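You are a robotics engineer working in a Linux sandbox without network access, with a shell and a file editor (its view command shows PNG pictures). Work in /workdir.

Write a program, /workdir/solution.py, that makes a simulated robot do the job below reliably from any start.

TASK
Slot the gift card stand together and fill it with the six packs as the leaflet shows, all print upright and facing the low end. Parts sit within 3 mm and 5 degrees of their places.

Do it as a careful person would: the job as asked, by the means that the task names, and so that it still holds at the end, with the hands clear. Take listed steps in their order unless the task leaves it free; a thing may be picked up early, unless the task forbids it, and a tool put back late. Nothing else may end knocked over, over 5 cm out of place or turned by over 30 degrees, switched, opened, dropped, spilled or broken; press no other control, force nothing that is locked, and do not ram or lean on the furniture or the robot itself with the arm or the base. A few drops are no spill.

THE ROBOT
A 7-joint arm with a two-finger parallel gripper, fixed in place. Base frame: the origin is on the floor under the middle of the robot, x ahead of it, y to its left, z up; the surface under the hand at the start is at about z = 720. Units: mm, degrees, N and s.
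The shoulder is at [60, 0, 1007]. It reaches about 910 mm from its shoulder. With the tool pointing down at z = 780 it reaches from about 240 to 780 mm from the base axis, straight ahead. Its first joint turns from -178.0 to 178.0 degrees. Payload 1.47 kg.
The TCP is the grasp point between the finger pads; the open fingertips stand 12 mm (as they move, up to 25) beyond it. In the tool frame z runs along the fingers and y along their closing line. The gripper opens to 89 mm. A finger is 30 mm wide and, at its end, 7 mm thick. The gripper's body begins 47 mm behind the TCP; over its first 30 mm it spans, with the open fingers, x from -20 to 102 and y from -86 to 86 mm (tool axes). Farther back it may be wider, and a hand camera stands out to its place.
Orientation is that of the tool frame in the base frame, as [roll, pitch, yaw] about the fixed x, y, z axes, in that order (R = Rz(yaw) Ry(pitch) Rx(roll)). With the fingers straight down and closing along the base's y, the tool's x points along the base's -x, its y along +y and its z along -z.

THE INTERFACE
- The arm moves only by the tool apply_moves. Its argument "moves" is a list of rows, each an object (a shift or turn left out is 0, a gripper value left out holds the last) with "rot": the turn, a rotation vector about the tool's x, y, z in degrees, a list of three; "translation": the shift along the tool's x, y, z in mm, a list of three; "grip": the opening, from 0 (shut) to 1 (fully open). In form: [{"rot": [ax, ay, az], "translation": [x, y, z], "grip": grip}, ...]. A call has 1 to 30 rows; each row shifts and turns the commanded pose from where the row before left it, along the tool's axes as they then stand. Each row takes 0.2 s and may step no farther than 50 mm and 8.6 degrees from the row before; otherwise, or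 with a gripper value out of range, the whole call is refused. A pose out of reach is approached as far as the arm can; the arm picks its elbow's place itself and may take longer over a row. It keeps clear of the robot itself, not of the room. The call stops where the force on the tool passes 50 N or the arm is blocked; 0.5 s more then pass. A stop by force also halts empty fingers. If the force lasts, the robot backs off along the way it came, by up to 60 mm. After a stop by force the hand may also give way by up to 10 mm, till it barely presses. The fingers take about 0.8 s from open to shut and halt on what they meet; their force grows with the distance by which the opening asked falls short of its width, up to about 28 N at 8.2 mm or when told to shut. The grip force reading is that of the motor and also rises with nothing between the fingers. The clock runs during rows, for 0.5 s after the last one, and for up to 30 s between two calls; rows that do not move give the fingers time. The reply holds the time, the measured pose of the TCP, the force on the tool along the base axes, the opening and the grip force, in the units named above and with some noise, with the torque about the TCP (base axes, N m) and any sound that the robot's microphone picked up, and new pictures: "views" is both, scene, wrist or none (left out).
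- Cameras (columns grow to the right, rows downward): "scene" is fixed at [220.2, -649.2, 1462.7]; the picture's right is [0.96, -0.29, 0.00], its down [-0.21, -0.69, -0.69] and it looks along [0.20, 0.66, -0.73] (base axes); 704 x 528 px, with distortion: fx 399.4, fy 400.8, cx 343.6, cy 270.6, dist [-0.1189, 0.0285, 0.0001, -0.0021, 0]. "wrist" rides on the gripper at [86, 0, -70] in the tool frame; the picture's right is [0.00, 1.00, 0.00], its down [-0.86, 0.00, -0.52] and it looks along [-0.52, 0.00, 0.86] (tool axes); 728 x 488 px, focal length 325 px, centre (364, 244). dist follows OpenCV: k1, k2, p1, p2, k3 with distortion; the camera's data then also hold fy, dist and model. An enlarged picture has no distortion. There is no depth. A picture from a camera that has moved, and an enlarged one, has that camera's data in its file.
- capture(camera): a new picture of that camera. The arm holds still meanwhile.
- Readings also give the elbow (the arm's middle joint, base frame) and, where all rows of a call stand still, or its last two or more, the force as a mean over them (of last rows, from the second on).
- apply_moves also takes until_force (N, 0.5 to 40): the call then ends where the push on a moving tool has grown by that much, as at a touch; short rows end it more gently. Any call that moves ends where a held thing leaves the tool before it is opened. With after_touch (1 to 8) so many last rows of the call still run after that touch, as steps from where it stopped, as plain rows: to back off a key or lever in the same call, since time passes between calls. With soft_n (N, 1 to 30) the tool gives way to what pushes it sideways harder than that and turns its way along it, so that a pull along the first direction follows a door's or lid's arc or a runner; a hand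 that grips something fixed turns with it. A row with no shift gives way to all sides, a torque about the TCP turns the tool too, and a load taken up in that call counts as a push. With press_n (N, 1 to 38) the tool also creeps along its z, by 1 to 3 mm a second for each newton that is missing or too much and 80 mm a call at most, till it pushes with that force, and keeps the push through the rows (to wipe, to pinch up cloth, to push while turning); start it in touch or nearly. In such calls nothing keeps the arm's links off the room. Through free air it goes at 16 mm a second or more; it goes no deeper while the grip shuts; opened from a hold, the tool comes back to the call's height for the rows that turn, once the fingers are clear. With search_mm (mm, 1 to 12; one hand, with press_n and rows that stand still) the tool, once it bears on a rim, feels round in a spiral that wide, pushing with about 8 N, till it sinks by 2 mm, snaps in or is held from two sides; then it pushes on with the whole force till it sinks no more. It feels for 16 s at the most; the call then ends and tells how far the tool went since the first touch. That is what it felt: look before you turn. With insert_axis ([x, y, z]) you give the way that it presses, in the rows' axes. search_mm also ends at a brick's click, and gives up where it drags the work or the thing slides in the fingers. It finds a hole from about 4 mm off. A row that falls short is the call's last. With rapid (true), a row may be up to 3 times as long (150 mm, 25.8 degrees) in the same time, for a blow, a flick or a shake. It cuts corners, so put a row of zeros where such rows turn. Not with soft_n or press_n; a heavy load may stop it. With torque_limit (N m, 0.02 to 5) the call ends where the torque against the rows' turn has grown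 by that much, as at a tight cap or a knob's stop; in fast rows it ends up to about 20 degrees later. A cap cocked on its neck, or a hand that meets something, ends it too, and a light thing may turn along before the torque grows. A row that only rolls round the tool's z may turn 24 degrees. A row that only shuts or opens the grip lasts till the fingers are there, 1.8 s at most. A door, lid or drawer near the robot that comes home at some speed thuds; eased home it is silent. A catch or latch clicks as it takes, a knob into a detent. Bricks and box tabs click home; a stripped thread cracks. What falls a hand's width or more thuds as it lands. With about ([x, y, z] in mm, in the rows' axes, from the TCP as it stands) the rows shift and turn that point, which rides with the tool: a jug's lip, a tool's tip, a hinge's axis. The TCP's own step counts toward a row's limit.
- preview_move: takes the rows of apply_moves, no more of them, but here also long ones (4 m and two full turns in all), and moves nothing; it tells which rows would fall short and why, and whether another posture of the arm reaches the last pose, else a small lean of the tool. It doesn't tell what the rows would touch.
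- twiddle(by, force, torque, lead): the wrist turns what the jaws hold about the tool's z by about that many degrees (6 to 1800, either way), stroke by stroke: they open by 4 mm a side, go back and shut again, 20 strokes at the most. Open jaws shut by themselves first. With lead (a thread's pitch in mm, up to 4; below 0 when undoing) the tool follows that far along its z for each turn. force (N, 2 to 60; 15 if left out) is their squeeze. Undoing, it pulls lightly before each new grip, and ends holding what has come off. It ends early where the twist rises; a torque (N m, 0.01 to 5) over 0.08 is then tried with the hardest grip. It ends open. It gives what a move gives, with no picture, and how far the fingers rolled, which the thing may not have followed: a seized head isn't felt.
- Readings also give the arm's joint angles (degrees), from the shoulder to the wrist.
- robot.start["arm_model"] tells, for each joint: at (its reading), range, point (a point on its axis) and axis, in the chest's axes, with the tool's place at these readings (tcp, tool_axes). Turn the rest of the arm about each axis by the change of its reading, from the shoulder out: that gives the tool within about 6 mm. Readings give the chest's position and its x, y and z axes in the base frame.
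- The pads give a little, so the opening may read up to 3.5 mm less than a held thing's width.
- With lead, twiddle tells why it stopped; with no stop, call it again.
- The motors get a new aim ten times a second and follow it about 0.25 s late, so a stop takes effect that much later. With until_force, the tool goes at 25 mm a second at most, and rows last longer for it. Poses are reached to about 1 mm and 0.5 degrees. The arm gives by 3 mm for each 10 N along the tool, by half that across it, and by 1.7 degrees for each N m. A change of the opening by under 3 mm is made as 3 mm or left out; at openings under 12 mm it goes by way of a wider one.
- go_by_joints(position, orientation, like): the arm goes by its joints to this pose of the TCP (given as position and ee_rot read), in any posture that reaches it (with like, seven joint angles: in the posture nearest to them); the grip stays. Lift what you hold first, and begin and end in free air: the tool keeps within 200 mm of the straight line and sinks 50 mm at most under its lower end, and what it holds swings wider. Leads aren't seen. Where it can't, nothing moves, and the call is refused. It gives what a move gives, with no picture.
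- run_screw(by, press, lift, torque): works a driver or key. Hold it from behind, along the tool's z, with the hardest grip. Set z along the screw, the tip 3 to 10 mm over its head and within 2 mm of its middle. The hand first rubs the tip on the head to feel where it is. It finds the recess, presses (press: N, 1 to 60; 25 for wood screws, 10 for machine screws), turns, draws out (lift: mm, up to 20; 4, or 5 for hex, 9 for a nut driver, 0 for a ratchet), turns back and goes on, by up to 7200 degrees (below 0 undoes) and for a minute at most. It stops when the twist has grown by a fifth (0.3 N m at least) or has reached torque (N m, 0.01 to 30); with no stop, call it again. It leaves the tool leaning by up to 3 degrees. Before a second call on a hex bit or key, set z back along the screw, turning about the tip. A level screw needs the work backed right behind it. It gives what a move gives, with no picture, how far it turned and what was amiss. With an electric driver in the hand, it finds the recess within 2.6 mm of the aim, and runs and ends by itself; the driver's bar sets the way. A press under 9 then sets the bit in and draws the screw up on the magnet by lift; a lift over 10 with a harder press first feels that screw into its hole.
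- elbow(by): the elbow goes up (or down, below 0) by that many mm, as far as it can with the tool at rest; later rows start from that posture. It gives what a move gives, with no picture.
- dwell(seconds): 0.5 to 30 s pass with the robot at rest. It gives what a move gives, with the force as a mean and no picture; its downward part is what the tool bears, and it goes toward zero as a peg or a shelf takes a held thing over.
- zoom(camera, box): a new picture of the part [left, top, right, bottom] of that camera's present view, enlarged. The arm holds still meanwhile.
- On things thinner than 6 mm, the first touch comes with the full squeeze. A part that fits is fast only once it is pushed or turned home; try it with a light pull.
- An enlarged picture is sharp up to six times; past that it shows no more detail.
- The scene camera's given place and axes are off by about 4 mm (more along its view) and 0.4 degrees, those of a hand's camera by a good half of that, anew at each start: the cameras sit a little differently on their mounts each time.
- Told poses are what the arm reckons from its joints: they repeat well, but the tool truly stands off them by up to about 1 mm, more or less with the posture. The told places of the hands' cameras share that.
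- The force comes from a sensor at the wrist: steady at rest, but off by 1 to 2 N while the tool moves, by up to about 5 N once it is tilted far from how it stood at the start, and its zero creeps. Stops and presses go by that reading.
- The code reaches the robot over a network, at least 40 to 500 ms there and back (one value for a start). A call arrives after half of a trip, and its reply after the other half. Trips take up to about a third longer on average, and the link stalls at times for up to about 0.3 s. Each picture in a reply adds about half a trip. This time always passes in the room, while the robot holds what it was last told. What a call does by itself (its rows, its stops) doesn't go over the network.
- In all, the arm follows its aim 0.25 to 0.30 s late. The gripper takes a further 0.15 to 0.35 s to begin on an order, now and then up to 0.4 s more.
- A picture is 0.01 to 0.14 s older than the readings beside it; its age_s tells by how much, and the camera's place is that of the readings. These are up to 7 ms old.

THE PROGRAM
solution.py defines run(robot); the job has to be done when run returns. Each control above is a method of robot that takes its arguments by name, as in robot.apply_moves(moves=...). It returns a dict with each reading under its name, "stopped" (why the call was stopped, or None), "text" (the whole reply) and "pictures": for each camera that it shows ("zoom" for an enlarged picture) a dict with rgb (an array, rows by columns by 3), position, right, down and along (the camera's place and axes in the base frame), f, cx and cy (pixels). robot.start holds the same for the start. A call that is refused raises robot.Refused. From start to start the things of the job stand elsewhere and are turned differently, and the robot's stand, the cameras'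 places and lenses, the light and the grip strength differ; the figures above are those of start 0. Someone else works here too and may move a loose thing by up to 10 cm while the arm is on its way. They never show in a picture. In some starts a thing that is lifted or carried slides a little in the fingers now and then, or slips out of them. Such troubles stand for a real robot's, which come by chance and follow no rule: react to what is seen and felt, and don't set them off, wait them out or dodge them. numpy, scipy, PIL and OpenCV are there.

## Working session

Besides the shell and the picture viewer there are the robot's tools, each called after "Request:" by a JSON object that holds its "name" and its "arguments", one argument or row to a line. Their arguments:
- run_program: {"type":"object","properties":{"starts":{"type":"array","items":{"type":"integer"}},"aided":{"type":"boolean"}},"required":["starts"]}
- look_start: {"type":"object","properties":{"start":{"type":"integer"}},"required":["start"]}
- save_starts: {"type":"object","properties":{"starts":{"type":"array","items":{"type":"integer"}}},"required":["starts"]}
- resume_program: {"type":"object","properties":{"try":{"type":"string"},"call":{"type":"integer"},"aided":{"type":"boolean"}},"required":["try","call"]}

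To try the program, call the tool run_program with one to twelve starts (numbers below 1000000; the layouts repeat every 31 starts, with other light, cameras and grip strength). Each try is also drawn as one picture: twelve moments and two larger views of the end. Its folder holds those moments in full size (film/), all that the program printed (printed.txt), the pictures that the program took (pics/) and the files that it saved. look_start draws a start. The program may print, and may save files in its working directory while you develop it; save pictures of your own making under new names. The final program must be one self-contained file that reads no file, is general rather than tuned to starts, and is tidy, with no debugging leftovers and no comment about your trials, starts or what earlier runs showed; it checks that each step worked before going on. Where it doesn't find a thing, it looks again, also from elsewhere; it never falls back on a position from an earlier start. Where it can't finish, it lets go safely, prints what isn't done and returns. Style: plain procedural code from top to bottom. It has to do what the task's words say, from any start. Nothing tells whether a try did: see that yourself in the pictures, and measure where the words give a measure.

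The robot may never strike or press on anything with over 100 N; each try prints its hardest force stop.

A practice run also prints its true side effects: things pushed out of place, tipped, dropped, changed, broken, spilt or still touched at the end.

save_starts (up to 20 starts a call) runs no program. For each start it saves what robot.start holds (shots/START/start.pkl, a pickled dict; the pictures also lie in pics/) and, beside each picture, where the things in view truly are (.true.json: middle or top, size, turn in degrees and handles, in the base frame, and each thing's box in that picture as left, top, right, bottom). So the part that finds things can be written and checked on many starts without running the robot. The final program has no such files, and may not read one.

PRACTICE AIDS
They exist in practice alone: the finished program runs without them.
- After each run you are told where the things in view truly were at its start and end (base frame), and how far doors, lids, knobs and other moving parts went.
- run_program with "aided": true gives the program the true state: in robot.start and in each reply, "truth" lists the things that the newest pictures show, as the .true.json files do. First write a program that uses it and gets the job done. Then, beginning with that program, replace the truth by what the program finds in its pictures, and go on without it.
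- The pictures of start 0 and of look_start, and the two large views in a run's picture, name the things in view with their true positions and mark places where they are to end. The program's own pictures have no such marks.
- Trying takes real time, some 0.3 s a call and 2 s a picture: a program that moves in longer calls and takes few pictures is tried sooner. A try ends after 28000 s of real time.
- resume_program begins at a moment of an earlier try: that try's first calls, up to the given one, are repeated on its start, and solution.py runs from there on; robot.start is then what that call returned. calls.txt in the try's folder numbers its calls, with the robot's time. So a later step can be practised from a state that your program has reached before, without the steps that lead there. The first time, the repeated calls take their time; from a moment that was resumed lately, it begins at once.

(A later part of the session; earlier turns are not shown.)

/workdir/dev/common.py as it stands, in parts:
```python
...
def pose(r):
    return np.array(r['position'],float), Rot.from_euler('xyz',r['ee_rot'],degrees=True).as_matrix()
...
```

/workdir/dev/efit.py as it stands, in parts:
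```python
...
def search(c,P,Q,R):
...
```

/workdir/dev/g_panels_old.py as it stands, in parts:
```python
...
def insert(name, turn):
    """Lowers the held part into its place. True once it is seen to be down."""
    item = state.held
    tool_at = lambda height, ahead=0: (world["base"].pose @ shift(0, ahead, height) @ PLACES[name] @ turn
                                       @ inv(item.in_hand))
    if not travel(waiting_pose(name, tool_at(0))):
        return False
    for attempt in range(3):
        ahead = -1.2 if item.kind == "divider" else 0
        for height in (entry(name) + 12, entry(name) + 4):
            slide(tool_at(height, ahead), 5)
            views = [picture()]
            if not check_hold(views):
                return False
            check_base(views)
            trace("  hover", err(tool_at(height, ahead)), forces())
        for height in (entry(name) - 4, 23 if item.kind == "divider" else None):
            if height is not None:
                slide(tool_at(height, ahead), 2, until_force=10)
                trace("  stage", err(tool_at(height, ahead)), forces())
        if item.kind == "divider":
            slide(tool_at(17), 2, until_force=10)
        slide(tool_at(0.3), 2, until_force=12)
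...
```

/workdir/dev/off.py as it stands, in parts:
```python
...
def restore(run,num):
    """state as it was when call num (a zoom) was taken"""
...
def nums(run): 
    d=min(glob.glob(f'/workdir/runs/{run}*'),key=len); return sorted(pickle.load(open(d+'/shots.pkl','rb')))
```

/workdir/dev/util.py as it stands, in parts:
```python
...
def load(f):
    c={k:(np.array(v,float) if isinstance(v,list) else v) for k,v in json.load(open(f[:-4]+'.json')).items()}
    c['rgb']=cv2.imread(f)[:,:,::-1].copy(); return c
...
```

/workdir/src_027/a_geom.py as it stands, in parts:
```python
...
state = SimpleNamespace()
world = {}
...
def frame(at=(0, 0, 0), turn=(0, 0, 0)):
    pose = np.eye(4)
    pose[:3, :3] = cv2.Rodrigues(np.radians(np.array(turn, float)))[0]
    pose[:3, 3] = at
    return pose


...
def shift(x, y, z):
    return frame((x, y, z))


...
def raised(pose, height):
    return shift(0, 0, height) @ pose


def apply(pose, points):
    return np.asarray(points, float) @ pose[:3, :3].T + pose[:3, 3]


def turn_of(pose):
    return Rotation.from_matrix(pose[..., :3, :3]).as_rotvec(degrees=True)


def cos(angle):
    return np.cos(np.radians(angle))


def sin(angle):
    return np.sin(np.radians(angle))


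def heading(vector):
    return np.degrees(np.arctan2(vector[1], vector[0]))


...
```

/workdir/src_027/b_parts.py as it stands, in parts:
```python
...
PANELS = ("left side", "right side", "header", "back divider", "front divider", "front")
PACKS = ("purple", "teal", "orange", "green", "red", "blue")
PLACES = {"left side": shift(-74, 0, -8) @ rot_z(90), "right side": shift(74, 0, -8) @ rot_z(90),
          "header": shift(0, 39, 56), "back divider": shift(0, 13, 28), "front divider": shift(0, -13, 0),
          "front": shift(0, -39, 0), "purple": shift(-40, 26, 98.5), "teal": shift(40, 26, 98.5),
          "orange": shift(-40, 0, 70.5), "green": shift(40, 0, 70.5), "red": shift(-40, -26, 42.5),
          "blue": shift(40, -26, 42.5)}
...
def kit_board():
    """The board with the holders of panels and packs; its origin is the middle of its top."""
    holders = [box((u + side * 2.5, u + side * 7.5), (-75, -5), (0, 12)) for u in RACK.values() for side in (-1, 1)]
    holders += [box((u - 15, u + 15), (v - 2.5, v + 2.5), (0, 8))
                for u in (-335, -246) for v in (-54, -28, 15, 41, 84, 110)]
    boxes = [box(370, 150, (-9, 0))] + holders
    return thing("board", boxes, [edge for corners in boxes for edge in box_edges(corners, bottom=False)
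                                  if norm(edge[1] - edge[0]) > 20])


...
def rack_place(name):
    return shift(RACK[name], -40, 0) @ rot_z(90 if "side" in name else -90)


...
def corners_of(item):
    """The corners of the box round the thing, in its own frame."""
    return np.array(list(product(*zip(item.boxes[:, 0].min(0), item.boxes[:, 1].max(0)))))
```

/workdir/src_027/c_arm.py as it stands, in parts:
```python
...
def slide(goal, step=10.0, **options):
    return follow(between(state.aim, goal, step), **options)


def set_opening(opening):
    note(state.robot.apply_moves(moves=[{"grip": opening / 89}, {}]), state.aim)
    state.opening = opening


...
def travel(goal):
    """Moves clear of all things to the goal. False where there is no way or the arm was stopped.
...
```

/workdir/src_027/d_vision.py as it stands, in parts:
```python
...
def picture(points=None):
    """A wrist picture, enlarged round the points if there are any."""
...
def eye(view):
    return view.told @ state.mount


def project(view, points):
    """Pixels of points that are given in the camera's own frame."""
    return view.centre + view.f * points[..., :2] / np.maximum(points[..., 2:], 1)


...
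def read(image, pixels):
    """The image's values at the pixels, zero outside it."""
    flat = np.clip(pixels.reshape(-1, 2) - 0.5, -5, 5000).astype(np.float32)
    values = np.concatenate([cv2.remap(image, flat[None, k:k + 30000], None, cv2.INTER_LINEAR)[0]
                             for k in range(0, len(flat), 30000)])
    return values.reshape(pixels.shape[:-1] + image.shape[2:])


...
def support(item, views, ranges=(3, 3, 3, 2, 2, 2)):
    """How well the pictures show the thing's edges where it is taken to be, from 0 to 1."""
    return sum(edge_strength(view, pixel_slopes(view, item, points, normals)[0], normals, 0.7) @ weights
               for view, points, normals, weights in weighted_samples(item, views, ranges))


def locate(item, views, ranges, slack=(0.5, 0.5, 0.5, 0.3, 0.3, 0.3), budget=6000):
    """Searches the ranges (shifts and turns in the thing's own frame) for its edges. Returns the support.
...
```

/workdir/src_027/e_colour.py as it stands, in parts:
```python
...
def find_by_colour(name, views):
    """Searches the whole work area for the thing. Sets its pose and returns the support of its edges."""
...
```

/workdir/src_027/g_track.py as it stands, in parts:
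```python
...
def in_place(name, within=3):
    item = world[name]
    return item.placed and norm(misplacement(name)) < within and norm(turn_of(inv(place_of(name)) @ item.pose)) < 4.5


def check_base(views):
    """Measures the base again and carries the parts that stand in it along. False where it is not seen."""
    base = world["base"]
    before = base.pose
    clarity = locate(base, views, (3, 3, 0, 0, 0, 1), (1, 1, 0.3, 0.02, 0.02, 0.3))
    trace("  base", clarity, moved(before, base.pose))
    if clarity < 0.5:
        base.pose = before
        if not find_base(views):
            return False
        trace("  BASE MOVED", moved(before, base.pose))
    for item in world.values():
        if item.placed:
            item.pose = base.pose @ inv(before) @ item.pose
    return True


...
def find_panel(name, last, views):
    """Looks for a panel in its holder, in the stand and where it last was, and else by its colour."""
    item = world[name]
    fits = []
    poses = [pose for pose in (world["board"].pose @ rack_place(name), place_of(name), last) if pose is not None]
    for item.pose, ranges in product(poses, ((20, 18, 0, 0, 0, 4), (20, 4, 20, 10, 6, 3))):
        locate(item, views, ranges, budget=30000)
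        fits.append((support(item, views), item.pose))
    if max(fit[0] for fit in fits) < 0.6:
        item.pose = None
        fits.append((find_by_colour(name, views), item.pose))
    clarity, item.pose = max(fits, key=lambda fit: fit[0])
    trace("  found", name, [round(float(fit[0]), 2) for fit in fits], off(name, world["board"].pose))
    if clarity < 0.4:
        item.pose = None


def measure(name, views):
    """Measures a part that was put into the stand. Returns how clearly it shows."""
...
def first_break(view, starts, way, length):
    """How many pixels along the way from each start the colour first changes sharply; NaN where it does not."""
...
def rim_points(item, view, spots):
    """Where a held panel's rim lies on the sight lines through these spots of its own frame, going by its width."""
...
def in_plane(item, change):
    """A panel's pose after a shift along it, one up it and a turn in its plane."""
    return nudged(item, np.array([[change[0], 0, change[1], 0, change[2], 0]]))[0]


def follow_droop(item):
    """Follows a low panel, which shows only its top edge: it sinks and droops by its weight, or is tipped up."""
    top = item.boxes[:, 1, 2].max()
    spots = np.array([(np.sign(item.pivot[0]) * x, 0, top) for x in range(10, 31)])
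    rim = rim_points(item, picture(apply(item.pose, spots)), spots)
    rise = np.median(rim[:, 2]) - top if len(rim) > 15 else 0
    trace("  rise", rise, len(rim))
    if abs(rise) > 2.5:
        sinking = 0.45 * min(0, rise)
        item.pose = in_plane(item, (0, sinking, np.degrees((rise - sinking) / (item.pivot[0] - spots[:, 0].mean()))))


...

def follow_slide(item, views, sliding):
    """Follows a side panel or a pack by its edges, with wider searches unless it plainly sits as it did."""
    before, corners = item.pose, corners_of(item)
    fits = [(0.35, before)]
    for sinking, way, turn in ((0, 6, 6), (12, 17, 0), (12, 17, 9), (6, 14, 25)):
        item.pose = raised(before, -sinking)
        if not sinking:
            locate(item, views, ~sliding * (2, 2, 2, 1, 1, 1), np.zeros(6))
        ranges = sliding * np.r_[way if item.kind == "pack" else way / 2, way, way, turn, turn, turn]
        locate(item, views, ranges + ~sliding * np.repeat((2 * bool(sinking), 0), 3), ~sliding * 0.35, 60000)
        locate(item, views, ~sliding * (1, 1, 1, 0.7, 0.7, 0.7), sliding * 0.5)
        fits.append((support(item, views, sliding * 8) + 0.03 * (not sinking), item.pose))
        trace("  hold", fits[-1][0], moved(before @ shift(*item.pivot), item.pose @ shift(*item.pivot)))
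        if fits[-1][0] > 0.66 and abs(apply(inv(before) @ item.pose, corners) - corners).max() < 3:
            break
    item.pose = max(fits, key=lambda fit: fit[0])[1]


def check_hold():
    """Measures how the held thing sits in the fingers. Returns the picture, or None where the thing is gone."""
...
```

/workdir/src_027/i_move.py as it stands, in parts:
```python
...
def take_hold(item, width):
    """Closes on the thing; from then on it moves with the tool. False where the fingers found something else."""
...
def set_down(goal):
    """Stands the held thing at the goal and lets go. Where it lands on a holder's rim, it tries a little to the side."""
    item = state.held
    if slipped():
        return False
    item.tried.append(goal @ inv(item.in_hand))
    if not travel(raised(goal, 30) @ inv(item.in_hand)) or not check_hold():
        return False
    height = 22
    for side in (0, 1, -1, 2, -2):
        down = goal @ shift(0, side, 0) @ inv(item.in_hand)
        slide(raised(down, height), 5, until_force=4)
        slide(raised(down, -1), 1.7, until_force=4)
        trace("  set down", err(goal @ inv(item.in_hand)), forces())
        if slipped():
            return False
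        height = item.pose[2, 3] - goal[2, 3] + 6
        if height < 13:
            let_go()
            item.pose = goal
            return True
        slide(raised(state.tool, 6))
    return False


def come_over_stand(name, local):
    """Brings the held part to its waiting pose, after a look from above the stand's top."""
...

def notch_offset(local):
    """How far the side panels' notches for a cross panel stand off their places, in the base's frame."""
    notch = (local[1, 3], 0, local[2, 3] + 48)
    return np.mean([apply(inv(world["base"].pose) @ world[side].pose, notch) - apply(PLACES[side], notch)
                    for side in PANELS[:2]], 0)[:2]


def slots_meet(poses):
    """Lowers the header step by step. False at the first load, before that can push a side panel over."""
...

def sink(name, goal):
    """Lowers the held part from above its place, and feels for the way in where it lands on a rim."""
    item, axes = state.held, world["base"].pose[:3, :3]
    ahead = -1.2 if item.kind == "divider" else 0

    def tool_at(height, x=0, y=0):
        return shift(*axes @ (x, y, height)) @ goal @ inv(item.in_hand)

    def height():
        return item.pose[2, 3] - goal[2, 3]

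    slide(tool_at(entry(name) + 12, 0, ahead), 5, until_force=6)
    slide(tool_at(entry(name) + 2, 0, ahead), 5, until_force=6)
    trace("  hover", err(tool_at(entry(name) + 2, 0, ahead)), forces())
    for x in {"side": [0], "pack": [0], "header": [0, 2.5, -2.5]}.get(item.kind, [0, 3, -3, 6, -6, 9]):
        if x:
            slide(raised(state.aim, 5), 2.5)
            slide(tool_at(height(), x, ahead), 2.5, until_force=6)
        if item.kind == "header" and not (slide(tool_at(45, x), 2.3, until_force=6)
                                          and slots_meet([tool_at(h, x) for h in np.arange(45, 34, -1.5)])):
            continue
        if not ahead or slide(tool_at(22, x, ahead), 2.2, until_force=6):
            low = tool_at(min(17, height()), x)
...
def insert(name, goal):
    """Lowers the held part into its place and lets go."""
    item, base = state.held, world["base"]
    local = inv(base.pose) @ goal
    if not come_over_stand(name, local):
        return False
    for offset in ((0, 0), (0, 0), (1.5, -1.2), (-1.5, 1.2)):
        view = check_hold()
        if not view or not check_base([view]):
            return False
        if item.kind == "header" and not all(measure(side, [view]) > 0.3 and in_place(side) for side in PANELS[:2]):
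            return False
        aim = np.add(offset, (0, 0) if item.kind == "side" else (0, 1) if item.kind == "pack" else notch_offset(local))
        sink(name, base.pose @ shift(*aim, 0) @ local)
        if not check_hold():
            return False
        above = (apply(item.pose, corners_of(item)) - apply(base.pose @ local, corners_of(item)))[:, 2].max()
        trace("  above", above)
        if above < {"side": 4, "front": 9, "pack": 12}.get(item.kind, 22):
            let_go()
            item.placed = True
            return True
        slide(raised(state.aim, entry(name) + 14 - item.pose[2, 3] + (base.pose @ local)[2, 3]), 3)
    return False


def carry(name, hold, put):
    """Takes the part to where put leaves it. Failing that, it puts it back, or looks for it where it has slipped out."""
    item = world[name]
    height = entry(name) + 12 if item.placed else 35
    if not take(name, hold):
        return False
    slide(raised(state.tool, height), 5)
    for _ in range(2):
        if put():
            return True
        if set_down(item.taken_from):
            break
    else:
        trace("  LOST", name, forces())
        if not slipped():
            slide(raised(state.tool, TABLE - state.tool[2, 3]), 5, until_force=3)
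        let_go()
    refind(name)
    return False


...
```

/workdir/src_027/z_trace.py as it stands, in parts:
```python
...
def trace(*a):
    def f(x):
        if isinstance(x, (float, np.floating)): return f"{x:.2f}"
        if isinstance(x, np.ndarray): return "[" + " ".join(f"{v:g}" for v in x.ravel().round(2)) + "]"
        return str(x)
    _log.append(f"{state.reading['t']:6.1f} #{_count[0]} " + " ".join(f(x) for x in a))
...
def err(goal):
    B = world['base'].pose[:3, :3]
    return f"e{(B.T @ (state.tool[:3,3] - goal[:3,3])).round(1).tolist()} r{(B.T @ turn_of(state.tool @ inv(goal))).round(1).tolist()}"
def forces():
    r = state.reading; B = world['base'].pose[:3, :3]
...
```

```bash
cd /workdir/dev; cat > k2.py <<'EOF'
from off import *
cases=pickle.load(open('/tmp/low.pkl','rb'))
pairs=[(a,b) for a,b in zip(cases,cases[1:]) if a[3]<400 and b[3]>1000 and b[1]==a[1]+1]
out=[]
for (run,n,nm,_,ref),b in pairs:
    z=restore(run,b[1]); v=restore(run,n); it=state.held
    top=it.boxes[:,1,2].max(); across=abs(it.in_hand[1,:3])>0.7
    locate(it,[v],np.r_[across,~across]*(2,2,2,1,1,1),np.zeros(6))
    side=np.sign(it.pivot[0])
    spots=np.array([(side*x,0,top) for x in range(-70,66,1)])
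    rimw=rim_points(it,v,spots); rimz=rim_points(it,z,spots[80:101])
    tc=inv(eye(v))@it.pose
    s,e=project(v,apply(tc,[(-20*side,0,top),(-90*side,0,top)])); way=(e-s)/norm(e-s)
    L=first_break(v,s[None],way,300)[0]
    ts=[t for t in v.truth if it.kind in t['name']]
    if not ts: continue
    c=apply(it.pose,corners_of(it).mean(0)); t=min(ts,key=lambda t:norm(t['centre']-c))
    tb=[x for x in v.truth if 'stand base' in x['name']]
    db=np.r_[(np.array(tb[0]['centre'])-world['base'].pose[:3,3])[:2],0] if tb else np.zeros(3)
    out.append(dict(run=run,n=n,kind=it.kind,pose=it.pose,pivot=it.pivot,top=top,side=side,rimw=rimw,rimz=rimz,eye=eye(v),f=v.f,centre=v.centre,s=s,way=way,L=L,L0=norm(e-s),t=t,db=db))
pickle.dump(out,open('/tmp/low2.pkl','wb')); print(len(out))
EOF
time python3 k2.py
cat > k3.py <<'EOF'
from off import *
C=pickle.load(open('/tmp/low2.pkl','rb'))
def true_change(c):
    """in-plane change (x,z of centre, |tilt|) from the truth"""
    t=c['t']; ctr=apply(c['pose'],(0,0,c['top']/2)); d=c['pose'][:3,:3].T@(t['centre']-c['db']*(norm(c['db'])<3)-ctr)
    return d[0]*c['side'],d[2],np.degrees(np.arcsin(np.clip((t['foot_top_z'][1]-t['foot_top_z'][0]-c['top'])/180,-1,1)))
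still=[]
for c in C:
    dx,dz,tl=true_change(c); est=np.degrees(np.arcsin(c['pose'][2,0]))*-c['side']
    w=c['rimw']; x=w[:,0]*c['side']; r=w[:,2]-c['top']
    row=[np.median(r[(x>a)&(x<a+30)]) if ((x>a)&(x<a+30)).sum()>5 else np.nan for a in (35,5,-25,-55)]+[np.median(c['rimz'][:,2])-c['top'] if len(c['rimz']) else np.nan,c['L']-c['L0']]
    if abs(dz)<2.2 and abs(tl)<1 and abs(est)<1: still.append(row+[c['kind']=='front',dx,dz])
    elif c['run'][:3]!='027' or 'start69' not in c['run'] or c['n']<290: print(c['run'],c['n'],c['kind'][0],f"dx{dx:.1f} dz{dz:.1f} |tilt|{tl:.1f} est{est:.1f}",np.round(row,1))
still=np.array(still,float); print(len(still))
for k in (0,1):
    s=still[still[:,6]==k]; print(np.nanpercentile(s,[1,5,50,95,99],axis=0).round(1), np.isnan(s).sum(0))
EOF
python3 k3.py | tail -90
```

```text
421
022_start24 178 d dx-1.9 dz-2.4 |tilt|0.0 est-0.1 [ 0.8 -2.1 -6.3 -4.4  0.3 -0.9]
022_start4 193 f dx-0.5 dz-6.2 |tilt|3.2 est0.1 [ -5.2 -10.1  -8.6 -12.4  -4.2 -19.7]
022_start6 196 d dx-0.3 dz-5.0 |tilt|2.2 est0.2 [-2.5  1.9  2.1  2.9 -1.   nan]
023_start1 192 f dx-0.2 dz-5.3 |tilt|2.5 est0.2 [ -3.5  -6.3  -9.9 -13.6  -4.4 -17.4]
023_start1 195 f dx1.2 dz0.3 |tilt|1.6 est-0.3 [-1.6 -1.2 -2.9 -5.1  0.9 -3.6]
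023_start4 129 d dx2.7 dz-11.1 |tilt|0.3 est-0.2 [-13.4 -13.1 -12.4 -12.8  -9.9 -20.3]
023_start4 132 d dx-0.4 dz1.0 |tilt|3.5 est-0.2 [-3.7 -3.3 -3.2 -1.4 -0.1  9.2]
023_start4 138 d dx0.9 dz-2.2 |tilt|2.9 est0.4 [-7.6 -4.4 -3.6 -4.2 -1.6  1.4]
024_start1 150 d dx1.2 dz-4.0 |tilt|2.2 est-0.1 [ -3.2  -3.   -1.8  -6.4  -2.9 -13.3]
024_start1 230 f dx0.5 dz-11.5 |tilt|6.7 est0.1 [ -8.7 -14.4 -18.9 -22.   -8.9 -35.6]
024_start1 233 f dx1.6 dz-0.4 |tilt|3.2 est-0.2 [-2.8 -3.4 -5.2 -7.9  1.4 -8.6]
024_start1 238 f dx1.1 dz2.8 |tilt|1.6 est-0.3 [ 0.4 -0.7 -0.   2.3  2.8  0.4]
024_start23 169 d dx2.5 dz-19.8 |tilt|0.6 est0.1 [-23.7 -23.1 -25.2 -28.  -19.1 -35.7]
024_start23 172 d dx-1.0 dz2.4 |tilt|6.7 est-0.1 [-4.2 -4.2  0.3 -1.8  0.6 17.9]
024_start23 192 d dx-1.9 dz11.8 |tilt|11.9 est-0.1 [-1.8  1.4 10.   9.2  6.3 43.7]
024_start23 195 d dx-1.1 dz3.1 |tilt|11.9 est4.7 [-7.3 -4.8 -3.1  2.6  0.7 20.4]
024_start23 204 d dx2.0 dz-7.4 |tilt|1.0 est0.1 [-14.  -12.4 -13.6 -13.3  -6.4 -10.3]
024_start24 252 f dx-0.7 dz-3.5 |tilt|1.9 est-0.3 [-2.1 -0.6 -6.3 -5.8  0.4  nan]
024_start24 255 f dx0.1 dz-3.4 |tilt|1.3 est0.1 [12.7 21.5 -2.6 -4.3 -1.4  nan]
024_start4 180 d dx2.0 dz-3.8 |tilt|1.9 est0.2 [ -5.3  -7.1  -6.4  -8.4  -2.2 -13. ]
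024_start4 183 d dx1.2 dz-4.2 |tilt|2.2 est-0.2 [ -5.6  -5.   -3.9  -5.8  -1.9 -12.5]
025_start15 148 d dx-1.5 dz-5.2 |tilt|2.9 est0.1 [ -2.6  -3.4  -2.2  -6.6  -2.3 -16.1]
025_start15 151 d dx-2.7 dz-5.1 |tilt|3.2 est-0.1 [ -2.    1.   -4.4  -5.5  -1.7 -14.7]
025_start17 282 d dx-0.3 dz-6.5 |tilt|3.5 est-0.1 [ 44.    nan  27.5   nan   nan -63.1]
025_start17 285 d dx-3.4 dz2.4 |tilt|0.3 est-0.2 [ 3.4 -0.6 -1.9  2.3  3.5  8. ]
025_start17 382 d dx2.3 dz-7.1 |tilt|3.2 est-0.2 [ 23.8  14.5  21.2   nan  22.4 -69.1]
025_start17 396 d dx-9.1 dz-5.5 |tilt|1.0 est0.0 [-7.  -8.  -7.5 -6.8 -4.2 -3.6]
025_start17 411 d dx-8.7 dz-2.4 |tilt|0.0 est0.2 [-2.4 -4.6 -4.9 -2.7 -0.7  3.6]
025_start19 215 f dx-0.9 dz-4.0 |tilt|1.3 est0.2 [-1.5 -3.4 -4.6 -8.8 -1.8 -9. ]
025_start19 218 f dx-0.9 dz-4.0 |tilt|1.9 est-0.2 [-3.3 -0.2 -3.7 -8.7 -1.5 -8.9]
025_start19 223 f dx-0.2 dz-2.3 |tilt|0.6 est0.5 [-1.4 -1.5 -2.   5.2 -0.6 -5.2]
025_start26 231 f dx-0.9 dz-2.9 |tilt|1.9 est-0.1 [ -2.   -2.    1.3  -3.3  -1.5 -10.1]
025_start26 234 f dx-0.9 dz-3.6 |tilt|1.6 est0.2 [-0.7 -2.5 -4.6 -3.3 -1.2 -9.9]
025_start28 149 d dx1.3 dz-4.1 |tilt|2.5 est-0.0 [ -0.3  -1.4  -5.2  -7.9  -1.4 -12.8]
025_start28 152 d dx0.8 dz-4.4 |tilt|2.5 est0.1 [ -1.8  -2.1  -3.5  -5.1  -2.1 -13.7]
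025_start28 180 d dx-0.4 dz-3.4 |tilt|2.2 est-0.1 [ -1.6  -3.2  -5.3  -6.3  -1.8 -10. ]
025_start28 183 d dx-0.7 dz-3.7 |tilt|2.2 est-0.0 [ -1.4  -2.8  -5.8  -8.2  -1.9 -10.1]
026_start34 228 f dx0.7 dz-7.9 |tilt|5.1 est0.1 [ -8.4 -10.8 -12.8 -17.7  -5.9 -25.2]
026_start34 231 f dx0.6 dz-1.3 |tilt|3.2 est-0.4 [-2.7 -6.9 -6.1 -7.5  0.5 -8.9]
026_start38 250 f dx0.9 dz-9.0 |tilt|2.5 est0.3 [ -2.3  -6.4  -4.4 -11.8  -6.9 -22.9]
026_start47 251 f dx0.4 dz-4.0 |tilt|1.6 est0.1 [ -5.3  -6.4  -4.6   1.5  -2.4 -11.5]
026_start49 176 d dx-0.0 dz-2.2 |tilt|0.0 est-0.1 [ 0.9  0.5  1.  -0.7  0.4 -2.7]
026_start49 179 d dx0.9 dz-2.2 |tilt|0.0 est0.0 [ 0.3  0.7  2.2  0.7  0.9 -2.2]
027_start52 247 d dx-2.6 dz-7.3 |tilt|0.0 est-0.1 [-9.7 -8.8 -9.5 -5.7 -5.7 -8.3]
027_start52 271 d dx-0.9 dz-4.8 |tilt|2.2 est-0.1 [ -4.5  -4.8  -5.9  -6.8  -2.3 -11.1]
027_start52 274 d dx-0.5 dz-5.2 |tilt|2.2 est-0.1 [ -3.4  -4.2  -6.4  -6.9  -2.2 -11.6]
027_start62 186 d dx-0.3 dz-5.0 |tilt|2.5 est-0.2 [  1.5  -1.8  -6.4  -4.5  -2.4 -14. ]
027_start62 189 d dx0.4 dz-4.5 |tilt|2.2 est-0.1 [  5.3   0.6  -0.   -2.7  -1.4 -13.6]
027_start62 195 d dx-0.1 dz-2.2 |tilt|0.0 est0.4 [ 1.5  1.5  3.3  4.5  0.2 -4.1]
027_start65 165 d dx-0.2 dz-7.0 |tilt|3.8 est0.2 [ -2.6  -8.8  -8.8 -13.   -4.8 -19.8]
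027_start65 168 d dx-0.9 dz-1.7 |tilt|1.6 est0.0 [ 2.7 -4.4 -3.1 -5.  -0.2 -6.4]
027_start69 218 f dx-0.5 dz-21.0 |tilt|0.6 est-0.1 [-20.1 -23.4 -23.  -23.3 -19.1 -33.4]
027_start69 221 f dx-2.4 dz1.1 |tilt|7.7 est0.1 [-8.5 -6.   2.9  4.4  0.5 20.4]
027_start69 241 f dx-3.5 dz10.2 |tilt|12.8 est0.2 [-6.5  2.7 12.4 14.2  5.3 47.6]
027_start69 244 f dx-3.6 dz3.3 |tilt|12.8 est4.2 [-10.7   1.6   5.1   3.9   2.   28.4]
027_start69 264 f dx-1.5 dz19.3 |tilt|17.5 est-0.4 [-1.   9.7 24.7  nan 10.5  nan]
027_start69 267 f dx-2.3 dz4.6 |tilt|17.1 est7.7 [-9.5 -0.2  8.   8.7  2.2  nan]
027_start69 284 f dx5.8 dz46.2 |tilt|33.7 est0.3 [16.8 37.7  nan  nan 25.6  nan]
027_start69 287 f dx-1.7 dz13.2 |tilt|33.7 est19.6 [-1.2  8.4 15.8  nan  8.1  nan]
027_start72 260 d dx1.2 dz-3.2 |tilt|2.2 est-0.1 [ -0.2   1.3   3.2 -10.3  -0.6   nan]
027_start72 263 d dx0.8 dz-3.7 |tilt|2.5 est-0.2 [-2.3  0.1  1.8 -2.8 -1.4  nan]
027_start72 291 f dx0.8 dz-7.1 |tilt|4.5 est-0.0 [ 0.5 -7.1 -5.5 -4.5 -3.8  nan]
027_start72 294 f dx0.3 dz-3.1 |tilt|2.9 est-0.2 [-1.1 -3.5 -3.2 -5.4 -0.6  nan]
027_start80 206 d dx0.3 dz-11.8 |tilt|1.0 est0.2 [-13.4 -15.6 -16.8 -17.1 -10.6 -20.6]
027_start80 209 d dx-1.7 dz0.9 |tilt|2.9 est-0.1 [-4.8 -3.7 -5.  -2.7  0.6  9.1]
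027_start80 215 d dx0.2 dz-5.0 |tilt|0.0 est0.3 [-7.8 -7.2 -8.6 -7.5 -3.6 -7.1]
346
[[-5.4 -5.1 -7.2 -8.2 -0.6 -3.6  0.  -2.8 -2. ]
 [-3.8 -4.4 -6.  -7.  -0.1 -2.8  0.  -2.1 -1.7]
 [-0.5 -0.4 -1.7 -1.3  0.8 -0.8  0.  -0.2 -0.9]
 [ 3.5  3.4  5.1  6.4  1.8  1.3  0.   1.5 -0.1]
 [ 5.4  4.6  7.2  8.5  2.4  2.5  0.   2.2  0.2]] [ 0  0  0  0  0 13  0  0  0]
[[-5.9 -6.4 -6.8 -7.5 -0.9 -6.3  1.  -4.3 -2.2]
 [-4.8 -5.  -6.1 -6.8 -0.4 -4.   1.  -2.7 -1.8]
 [-2.3 -2.2 -2.9 -1.6  0.6 -0.6  1.  -0.4 -0.9]
 [ 0.3  2.7  2.3  8.6  1.6  1.9  1.   1.4  0.1]
 [ 3.4  3.6  5.1 10.2  1.9  3.4  1.   2.2  0.6]] [ 0  0  0  0  0 24  0  0  0]
real	1m27.341s
user	1m23.856s
sys	0m1.701s
```

```bash
cd /workdir/dev; cat > b1.py <<'EOF'
from off import *
import re
rng=np.random.default_rng(0); rows=[]
for run in sys.argv[1:]:
    ks=nums(run)
    L=[(int(m[1]),float(m[2])) for m in (re.search(r'#(\d+)\s+base (0\.\d+)',l) for l in open(f'../runs/{run}/log.txt')) if m]
    for n,cl in L[::2]:
        # the view used: the last whole or stand view at or before n
        for k in [x for x in ks if n-3<x<=n]:
            v=restore(run,k)
            if v.f<600 and (state.held is None or v.f<330): break
        else: continue
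        base=world['base']; locate(base,[v],(3,3,0,0,0,1),(1,1,.3,.02,.02,.3)); good=base.pose; c0=support(base,[v],(3,3,0,0,0,1))
        d=frame((*rng.uniform(-8,8,2),0),(0,0,rng.uniform(-2,2))); res=[]
        placed={k:t.pose for k,t in world.items() if t.placed}
        for ranges in ((3,3,0,0,0,1),(10,10,0,0,0,3)):
            base.pose=good@d
            for k,p in placed.items(): world[k].pose=good@d@inv(good)@p
            t=time.time(); c=locate(base,[v],ranges,(1,1,.3,.02,.02,.3)); e=inv(good)@base.pose
            res+=[c,norm(e[:2,3]),abs(turn_of(e)[2]),time.time()-t]
        for k,p in placed.items(): world[k].pose=p
        base.pose=good; c=locate(base,[v],(10,10,0,0,0,3),(1,1,.3,.02,.02,.3)); e=inv(good)@base.pose
        rows.append([c0,*res,c,norm(e[:2,3])]); 
        if res[5]>1 or rows[-1][-1]>0.7: print(run,n,len(placed),state.held and state.held.kind,np.round(rows[-1],2))
R=np.array(rows); print(len(R),'clarity pct',np.percentile(R[:,0],[0,5,25,50,95]).round(2))
bad=R[:,2]>1; print('narrow wrong',bad.mean().round(2),'clarity of wrong',np.percentile(R[bad,1],[5,50,75,95,100]).round(2),'wide wrong',(R[:,6]>1).mean().round(2),'t',R[:,4].mean().round(2),R[:,8].mean().round(2))
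EOF
(python3 b1.py 027_start52 027_start62 027_start65 > /tmp/b1a.txt &  python3 b1.py 027_start72 027_start80 027_start69 > /tmp/b1b.txt; wait); cat /tmp/b1a.txt /tmp/b1b.txt
```

```text
027_start52 375 7 pack [0.69 0.6  0.5  0.41 0.1  0.57 1.35 0.88 0.11 0.69 0.03]
027_start65 166 3 divider [0.75 0.54 7.71 0.84 0.11 0.83 1.05 0.77 0.11 0.75 0.2 ]
027_start65 275 6 pack [0.74 0.12 7.67 1.18 0.09 0.44 2.2  0.72 0.09 0.75 0.04]
027_start65 304 7 pack [ 0.73  0.13 10.3   1.03  0.1   0.49  1.24  0.74  0.1   0.75  0.03]
027_start65 356 9 pack [0.71 0.42 2.57 0.24 0.11 0.5  1.79 1.96 0.11 0.72 0.18]
027_start65 381 10 pack [0.78 0.69 3.7  0.03 0.12 0.69 3.68 0.01 0.11 0.79 0.04]
67 clarity pct [0.62 0.68 0.75 0.79 0.86]
narrow wrong 0.6 clarity of wrong [0.24 0.51 0.56 0.67 0.69] wide wrong 0.09 t 0.13 0.14
027_start72 229 3 divider [0.8  0.77 1.57 1.42 0.11 0.8  1.09 1.24 0.11 0.8  0.1 ]
027_start72 390 8 pack [0.74 0.53 0.42 0.41 0.11 0.44 3.63 0.49 0.1  0.76 0.08]
027_start80 267 6 pack [0.71 0.16 9.93 0.84 0.1  0.36 2.27 0.61 0.1  0.72 0.01]
027_start80 403 9 pack [ 0.74  0.39 10.57  0.95  0.11  0.54  1.02  1.53  0.11  0.76  0.1 ]
027_start69 334 5 front [0.7  0.66 1.54 1.01 0.11 0.65 1.12 0.72 0.11 0.71 0.12]
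027_start69 406 6 None [0.59 0.6  0.04 0.02 0.15 0.78 7.52 0.02 0.15 0.81 7.52]
027_start69 437 5 None [0.37 0.45 8.92 0.84 0.08 0.44 9.14 0.19 0.08 0.62 8.83]
53 clarity pct [0.37 0.68 0.76 0.79 0.85]
narrow wrong 0.53 clarity of wrong [0.18 0.42 0.53 0.69 0.77] wide wrong 0.13 t 0.13 0.14
```

```bash
cd /workdir/dev; python3 - <<'EOF'
import glob,re,os
for d in sorted(glob.glob('../runs/02[5-7]_*')):
    part=None; s=''
    for l in open(d+'/log.txt'):
        if 'PART' in l: part=l.split('PART ')[1].split(' w')[0].strip(); s+='\n'+os.path.basename(d)+' '+part+':'
        m=re.search(r'#(\d+)\s+down (\S+ )?e\[(.*?)\]',l)
        if m: s+=f" {(m[2] or '').strip()}>{eval(m[3])[2]:.0f}"
        m=re.search(r'above (\S+)',l)
        if m: s+=f" [{float(m[1]):.0f}]"
        if 'RIM' in l: s+=' RIM'
    for x in s.split('\n'):
        if ('divider' in x or 'front' in x or 'header' in x) and (x.count('>')>1 or 'RIM' in x or re.search(r'>([4-9]|\d\d)',x)): print(x[:210])
EOF
```

```text
025_start15 front divider: 0>40 3>1 [1]
025_start15 front: 0>12 3>1 [1]
025_start17 front divider: 0>42 3>41 -3>41 6>2 [2]
025_start17 front: 0>13 3>1 [1]
026_start52 header: 2.50>34 RIM [40]
027_start52 back divider: 0>6 [4]
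027_start65 front: 0>13 3>1 [1]
027_start69 front: 0>20 3>9 -3>10 6>9 -6>12 9>8 [22] 0>20 3>19 -3>20 6>18 -6>20 9>9 [33] 0>20 3>19 -3>20 6>17 -6>4 [67] 0>38 3>21 -3>23 6>20 -6>23 9>11 [25] 0>22 3>22 -3>23 6>21 -6>23 9>11 [18] 0>22 3>22 -3>23 
027_start80 front divider: 0>4 [2]
027_start82 header: RIM RIM RIM [40]
```

```bash
cd /workdir; python3 - <<'EOF'
import re
def sub(f,a,b):
    s=open(f).read(); assert s.count(a)==1,(f,a,s.count(a)); open(f,'w').write(s.replace(a,b))
g='src/g_track.py'; i='src/i_move.py'
sub('src/b_parts.py','(-75, -5), (0, 12))','(-75, -5), (0, 16))')
sub(g,'''    clarity = locate(base, views, (3, 3, 0, 0, 0, 1), (1, 1, 0.3, 0.02, 0.02, 0.3))
''','''    for ranges in ((10, 10, 0, 0, 0, 3), (3, 3, 0, 0, 0, 1)):
        clarity = locate(base, views, ranges, (1, 1, 0.3, 0.02, 0.02, 0.3), 20000)
''')
sub(g,'fits.append((find_by_colour(name, views), item.pose))','fits.append((find_by_colour(name, views) - 0.1, item.pose))')
s=open(g).read()
a=s.index('def follow_droop'); b=s.index('def follow_slide')
s=s[:a]+'''def rim_end(item, view, start, end):
    """A function that tells by how many pixels a pose puts the rim's end beyond the one seen; 0 if none is seen."""
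    first, last = project(view, apply(inv(eye(view)) @ item.pose, [start, end]))
    way = (last - first) / norm(last - first)
    length = first_break(view, first[None], way, 300)[0]
    return lambda pose: np.nan_to_num((project(view, apply(inv(eye(view)) @ pose, end)) - first) @ way - length)


def follow_droop(item, view):
    """Follows a low panel, which shows only its top edge, by that edge's width at two places and by where it ends."""
    top, side = item.boxes[:, 1, 2].max(), np.sign(item.pivot[0])
    stretches = [np.array([(side * x, 0, top) for x in range(first, first + 20)]) for first in (15, -50)]
    rims = [rim_points(item, picture(apply(item.pose, spots)), spots) for spots in stretches]
    overshoot = rim_end(item, view, (-20 * side, 0, top), (-90 * side, 0, top))

    def misfit(change, by_end):
        pose = in_plane(item, (0, *change))
        rises = [np.median(apply(inv(pose) @ item.pose, rim)[:, 2]) - top - 0.7 if len(rim) > 15 else 0 for rim in rims]
        return np.r_[by_end * overshoot(pose), rises, change] / (1.5, 0.7, 1.5, 8, 8)

    change = least_squares(misfit, np.zeros(2), args=[False]).x
    trace("  droop", [len(rim) for rim in rims], misfit(np.zeros(2), True)[:3] * (1.5, 0.7, 1.5), change, misfit(change, True)[0])
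    if abs(misfit(change, True)[0]) < 12:
        change = least_squares(misfit, change, args=[True]).x
    trace("  drooped", change)
    if abs(change[0]) > 2 or abs(change[1]) > 1:
        item.pose = in_plane(item, (0, *change))


def follow_header(item, views, by_foot):
    """Follows the header, which is seen edge on, by the width of its rim and by where that ends below."""
    lens = apply(inv(item.pose), eye(views[0])[:3, 3])
    side = np.sign(lens[0])
    angles = np.arange(heading((abs(lens[0]) - 90, lens[2] - 152)) - 8, 64)
    spots = lens * (1, 0, 1) - 90 * np.c_[side * cos(angles), 0 * angles, sin(angles)]
    rim = np.vstack([rim_points(item, view, spots) for view in views])
    overshoot = rim_end(item, views[0], (90 * side, 0, 70), (90 * side, 0, 0))

    def misfit(change):
        pose = in_plane(item, change)
        local = apply(inv(pose) @ item.pose, rim)
        outside = np.maximum(side * local[:, 0] - 90, local[:, 2] - 152)
        return np.r_[outside, change / 20, np.full(30 * by_foot, overshoot(pose) / 3)]

    change = least_squares(misfit, least_squares(misfit, np.zeros(3), loss="soft_l1").x, loss="cauchy").x
    trace("  rim", len(rim), change, np.mean(abs(misfit(change)) < 1.5))
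    item.pose = in_plane(item, change)


'''+s[b:]
s=s.replace('follow_droop(item)\n','follow_droop(item, views[0])\n')
open(g,'w').write(s)

sub(i,'for side in (0, 1, -1, 2, -2):','for side in (0, 0.6, -0.6, 1.2, -1.2, 2, -2):')
sub(i,'''def notch_offset(local):''','''def notch_offset(local, sides=PANELS[:2]):''')
sub(i,'''                    for side in PANELS[:2]], 0)[:2]''','''                    for side in sides], 0)[:2]''')
sub(i,'[0, 3, -3, 6, -6, 9]','[0, 3, -3, 6, -6]')
sub(i,'''def sink(name, goal):''','''def straighten(side, local):
    """Sets a leaning side panel upright with a slot of the header for a fork; the header's other end stays outside."""
    lean = notch_offset(local, [side])

    def tool_at(height, x, y):
        return world["base"].pose @ shift(2 * PLACES[side][0, 3] + x, y, height) @ local @ inv(state.held.in_hand)

    trace("  FORK", side, lean)
    if travel(tool_at(72, *lean)):
        if slide(tool_at(45, *lean), 2.3, until_force=6) and slots_meet([tool_at(h, *lean) for h in np.arange(45, 32, -1.5)]):
            slide(tool_at(33, 0, lean[1]), 0.7, until_force=4)
            trace("  forked", err(tool_at(33, 0, lean[1])), forces())
        slide(raised(state.aim, 40), 3)


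def ready_to_sink(name, local):
    """Checks the hold and the base, and for the header that the side panels, which nothing braces yet, stand upright."""
    for _ in range(5):
        view = check_hold()
        if not view or not check_base([view]):
            return False
        sides = PANELS[:2] if name == "header" else ()
        if not all(measure(side, [view]) > 0.3 for side in sides):
            return False
        leaning = [side for side in sides if abs(notch_offset(local, [side])[0]) > 2.5]
        if not leaning:
            return True
        straighten(leaning[0], local)
        if not come_over_stand(name, local):
            break
    return False


def sink(name, goal):''')
sub(i,'''        view = check_hold()
        if not view or not check_base([view]):
            return False
        if item.kind == "header" and not all(measure(side, [view]) > 0.3 and in_place(side) for side in PANELS[:2]):
            return False
''','''        if not ready_to_sink(name, local):
            return False
''')
sub(i,'''def carry(name, hold, put):''','''def regrip(name, hold):
    """Stands a panel on the board beside its holder and grips it anew. The fingers stay round it, so it cannot fall."""
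    item = state.held
    goal = world["board"].pose @ shift(-23 if item.kind in ("side", "header") else 23, 0, 0) @ rack_place(name)
    if travel(raised(goal, 30) @ inv(item.in_hand)) and check_hold():
        slide(raised(goal, -5) @ inv(item.in_hand), 1.7, until_force=4)
        trace("  REGRIP", err(goal @ inv(item.in_hand)), forces())
        set_opening(12)
        slide(goal @ hold.taking, 2, until_force=4)
        item.in_hand = inv(state.tool) @ goal
        take_hold(item, hold.width)
        slide(raised(state.tool, 35), 5)


def carry(name, hold, put):''')
sub(i,'''    for _ in range(2):
        if put():
            return True
        if set_down(item.taken_from):
            break
''','''    for attempt in range(3):
        if put():
            return True
        if attempt == 0 and item.kind != "pack":
            regrip(name, hold)
        elif set_down(item.taken_from):
            break
''')
EOF
cat dev/mk.sh; cat dev/fin.py
```

```text
#!/bin/bash
cd /workdir; python3 dev/build.py solution.py src/[a-w]_*.py src/z_trace.py $@ && python3 -m py_compile solution.py && (python3 -m pyflakes solution.py 2>/dev/null | head); wc -l solution.py
"""last true offsets (stand frame) of each part; flags those beyond 2 mm"""
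from off import *
import tl
for run in sys.argv[1:]:
    shots=pickle.load(open(f'../runs/{run}/shots.pkl','rb')); last={}; est={}
    for n in sorted(shots):
        last.update(tl.offsets(shots[n]['truth'] or []))
    print(run,' '.join(f"{''.join(w[0] for w in k.split()) if k in PANELS else k[:2].upper()}({d[0]:.1f},{d[1]:.1f},{d[2]:.0f}){'!' if norm(d)>2 else ''}".replace('-0.0','0').replace('-0)','0)') for k,(d,t) in last.items()))
print([t for t in shots[max(shots)]['truth']][0])
```

```bash
cd /workdir; cat > dev/z_force.py <<'EOF'
_insert = insert; _done = set(); _next = next_part
def insert(name, goal):
    if name in PANELS and name not in _done:
        _done.add(name)
        local = inv(world['base'].pose) @ goal
        come_over_stand(name, local)
        if name == 'header' and ready_to_sink(name, local):
            rng = np.random.default_rng(int(abs(world['base'].pose[1, 3]) * 10))
            for side in rng.permutation(PANELS[:2])[:rng.integers(1, 3)]:
                d = rng.choice([-14, -7, 7, 14])
                def at(h, x): return world["base"].pose @ shift(2 * PLACES[side][0, 3] + x, 0, h) @ local @ inv(state.held.in_hand)
                trace('TEST LEAN', side, d)
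                if travel(at(72, 0)):
                    slide(at(45, 0), 2.3, until_force=6); slots_meet([at(h, 0) for h in np.arange(45, 33, -1.5)])
                    slide(at(34, d), 0.7, until_force=2); slide(raised(state.aim, 40), 3)
        return False
    return _insert(name, goal)
def next_part(hopeless):
    name = _next(hopeless)
    return None if name in PACKS else name
EOF
bash dev/mk.sh dev/z_force.py
```

```text
1829 solution.py
```

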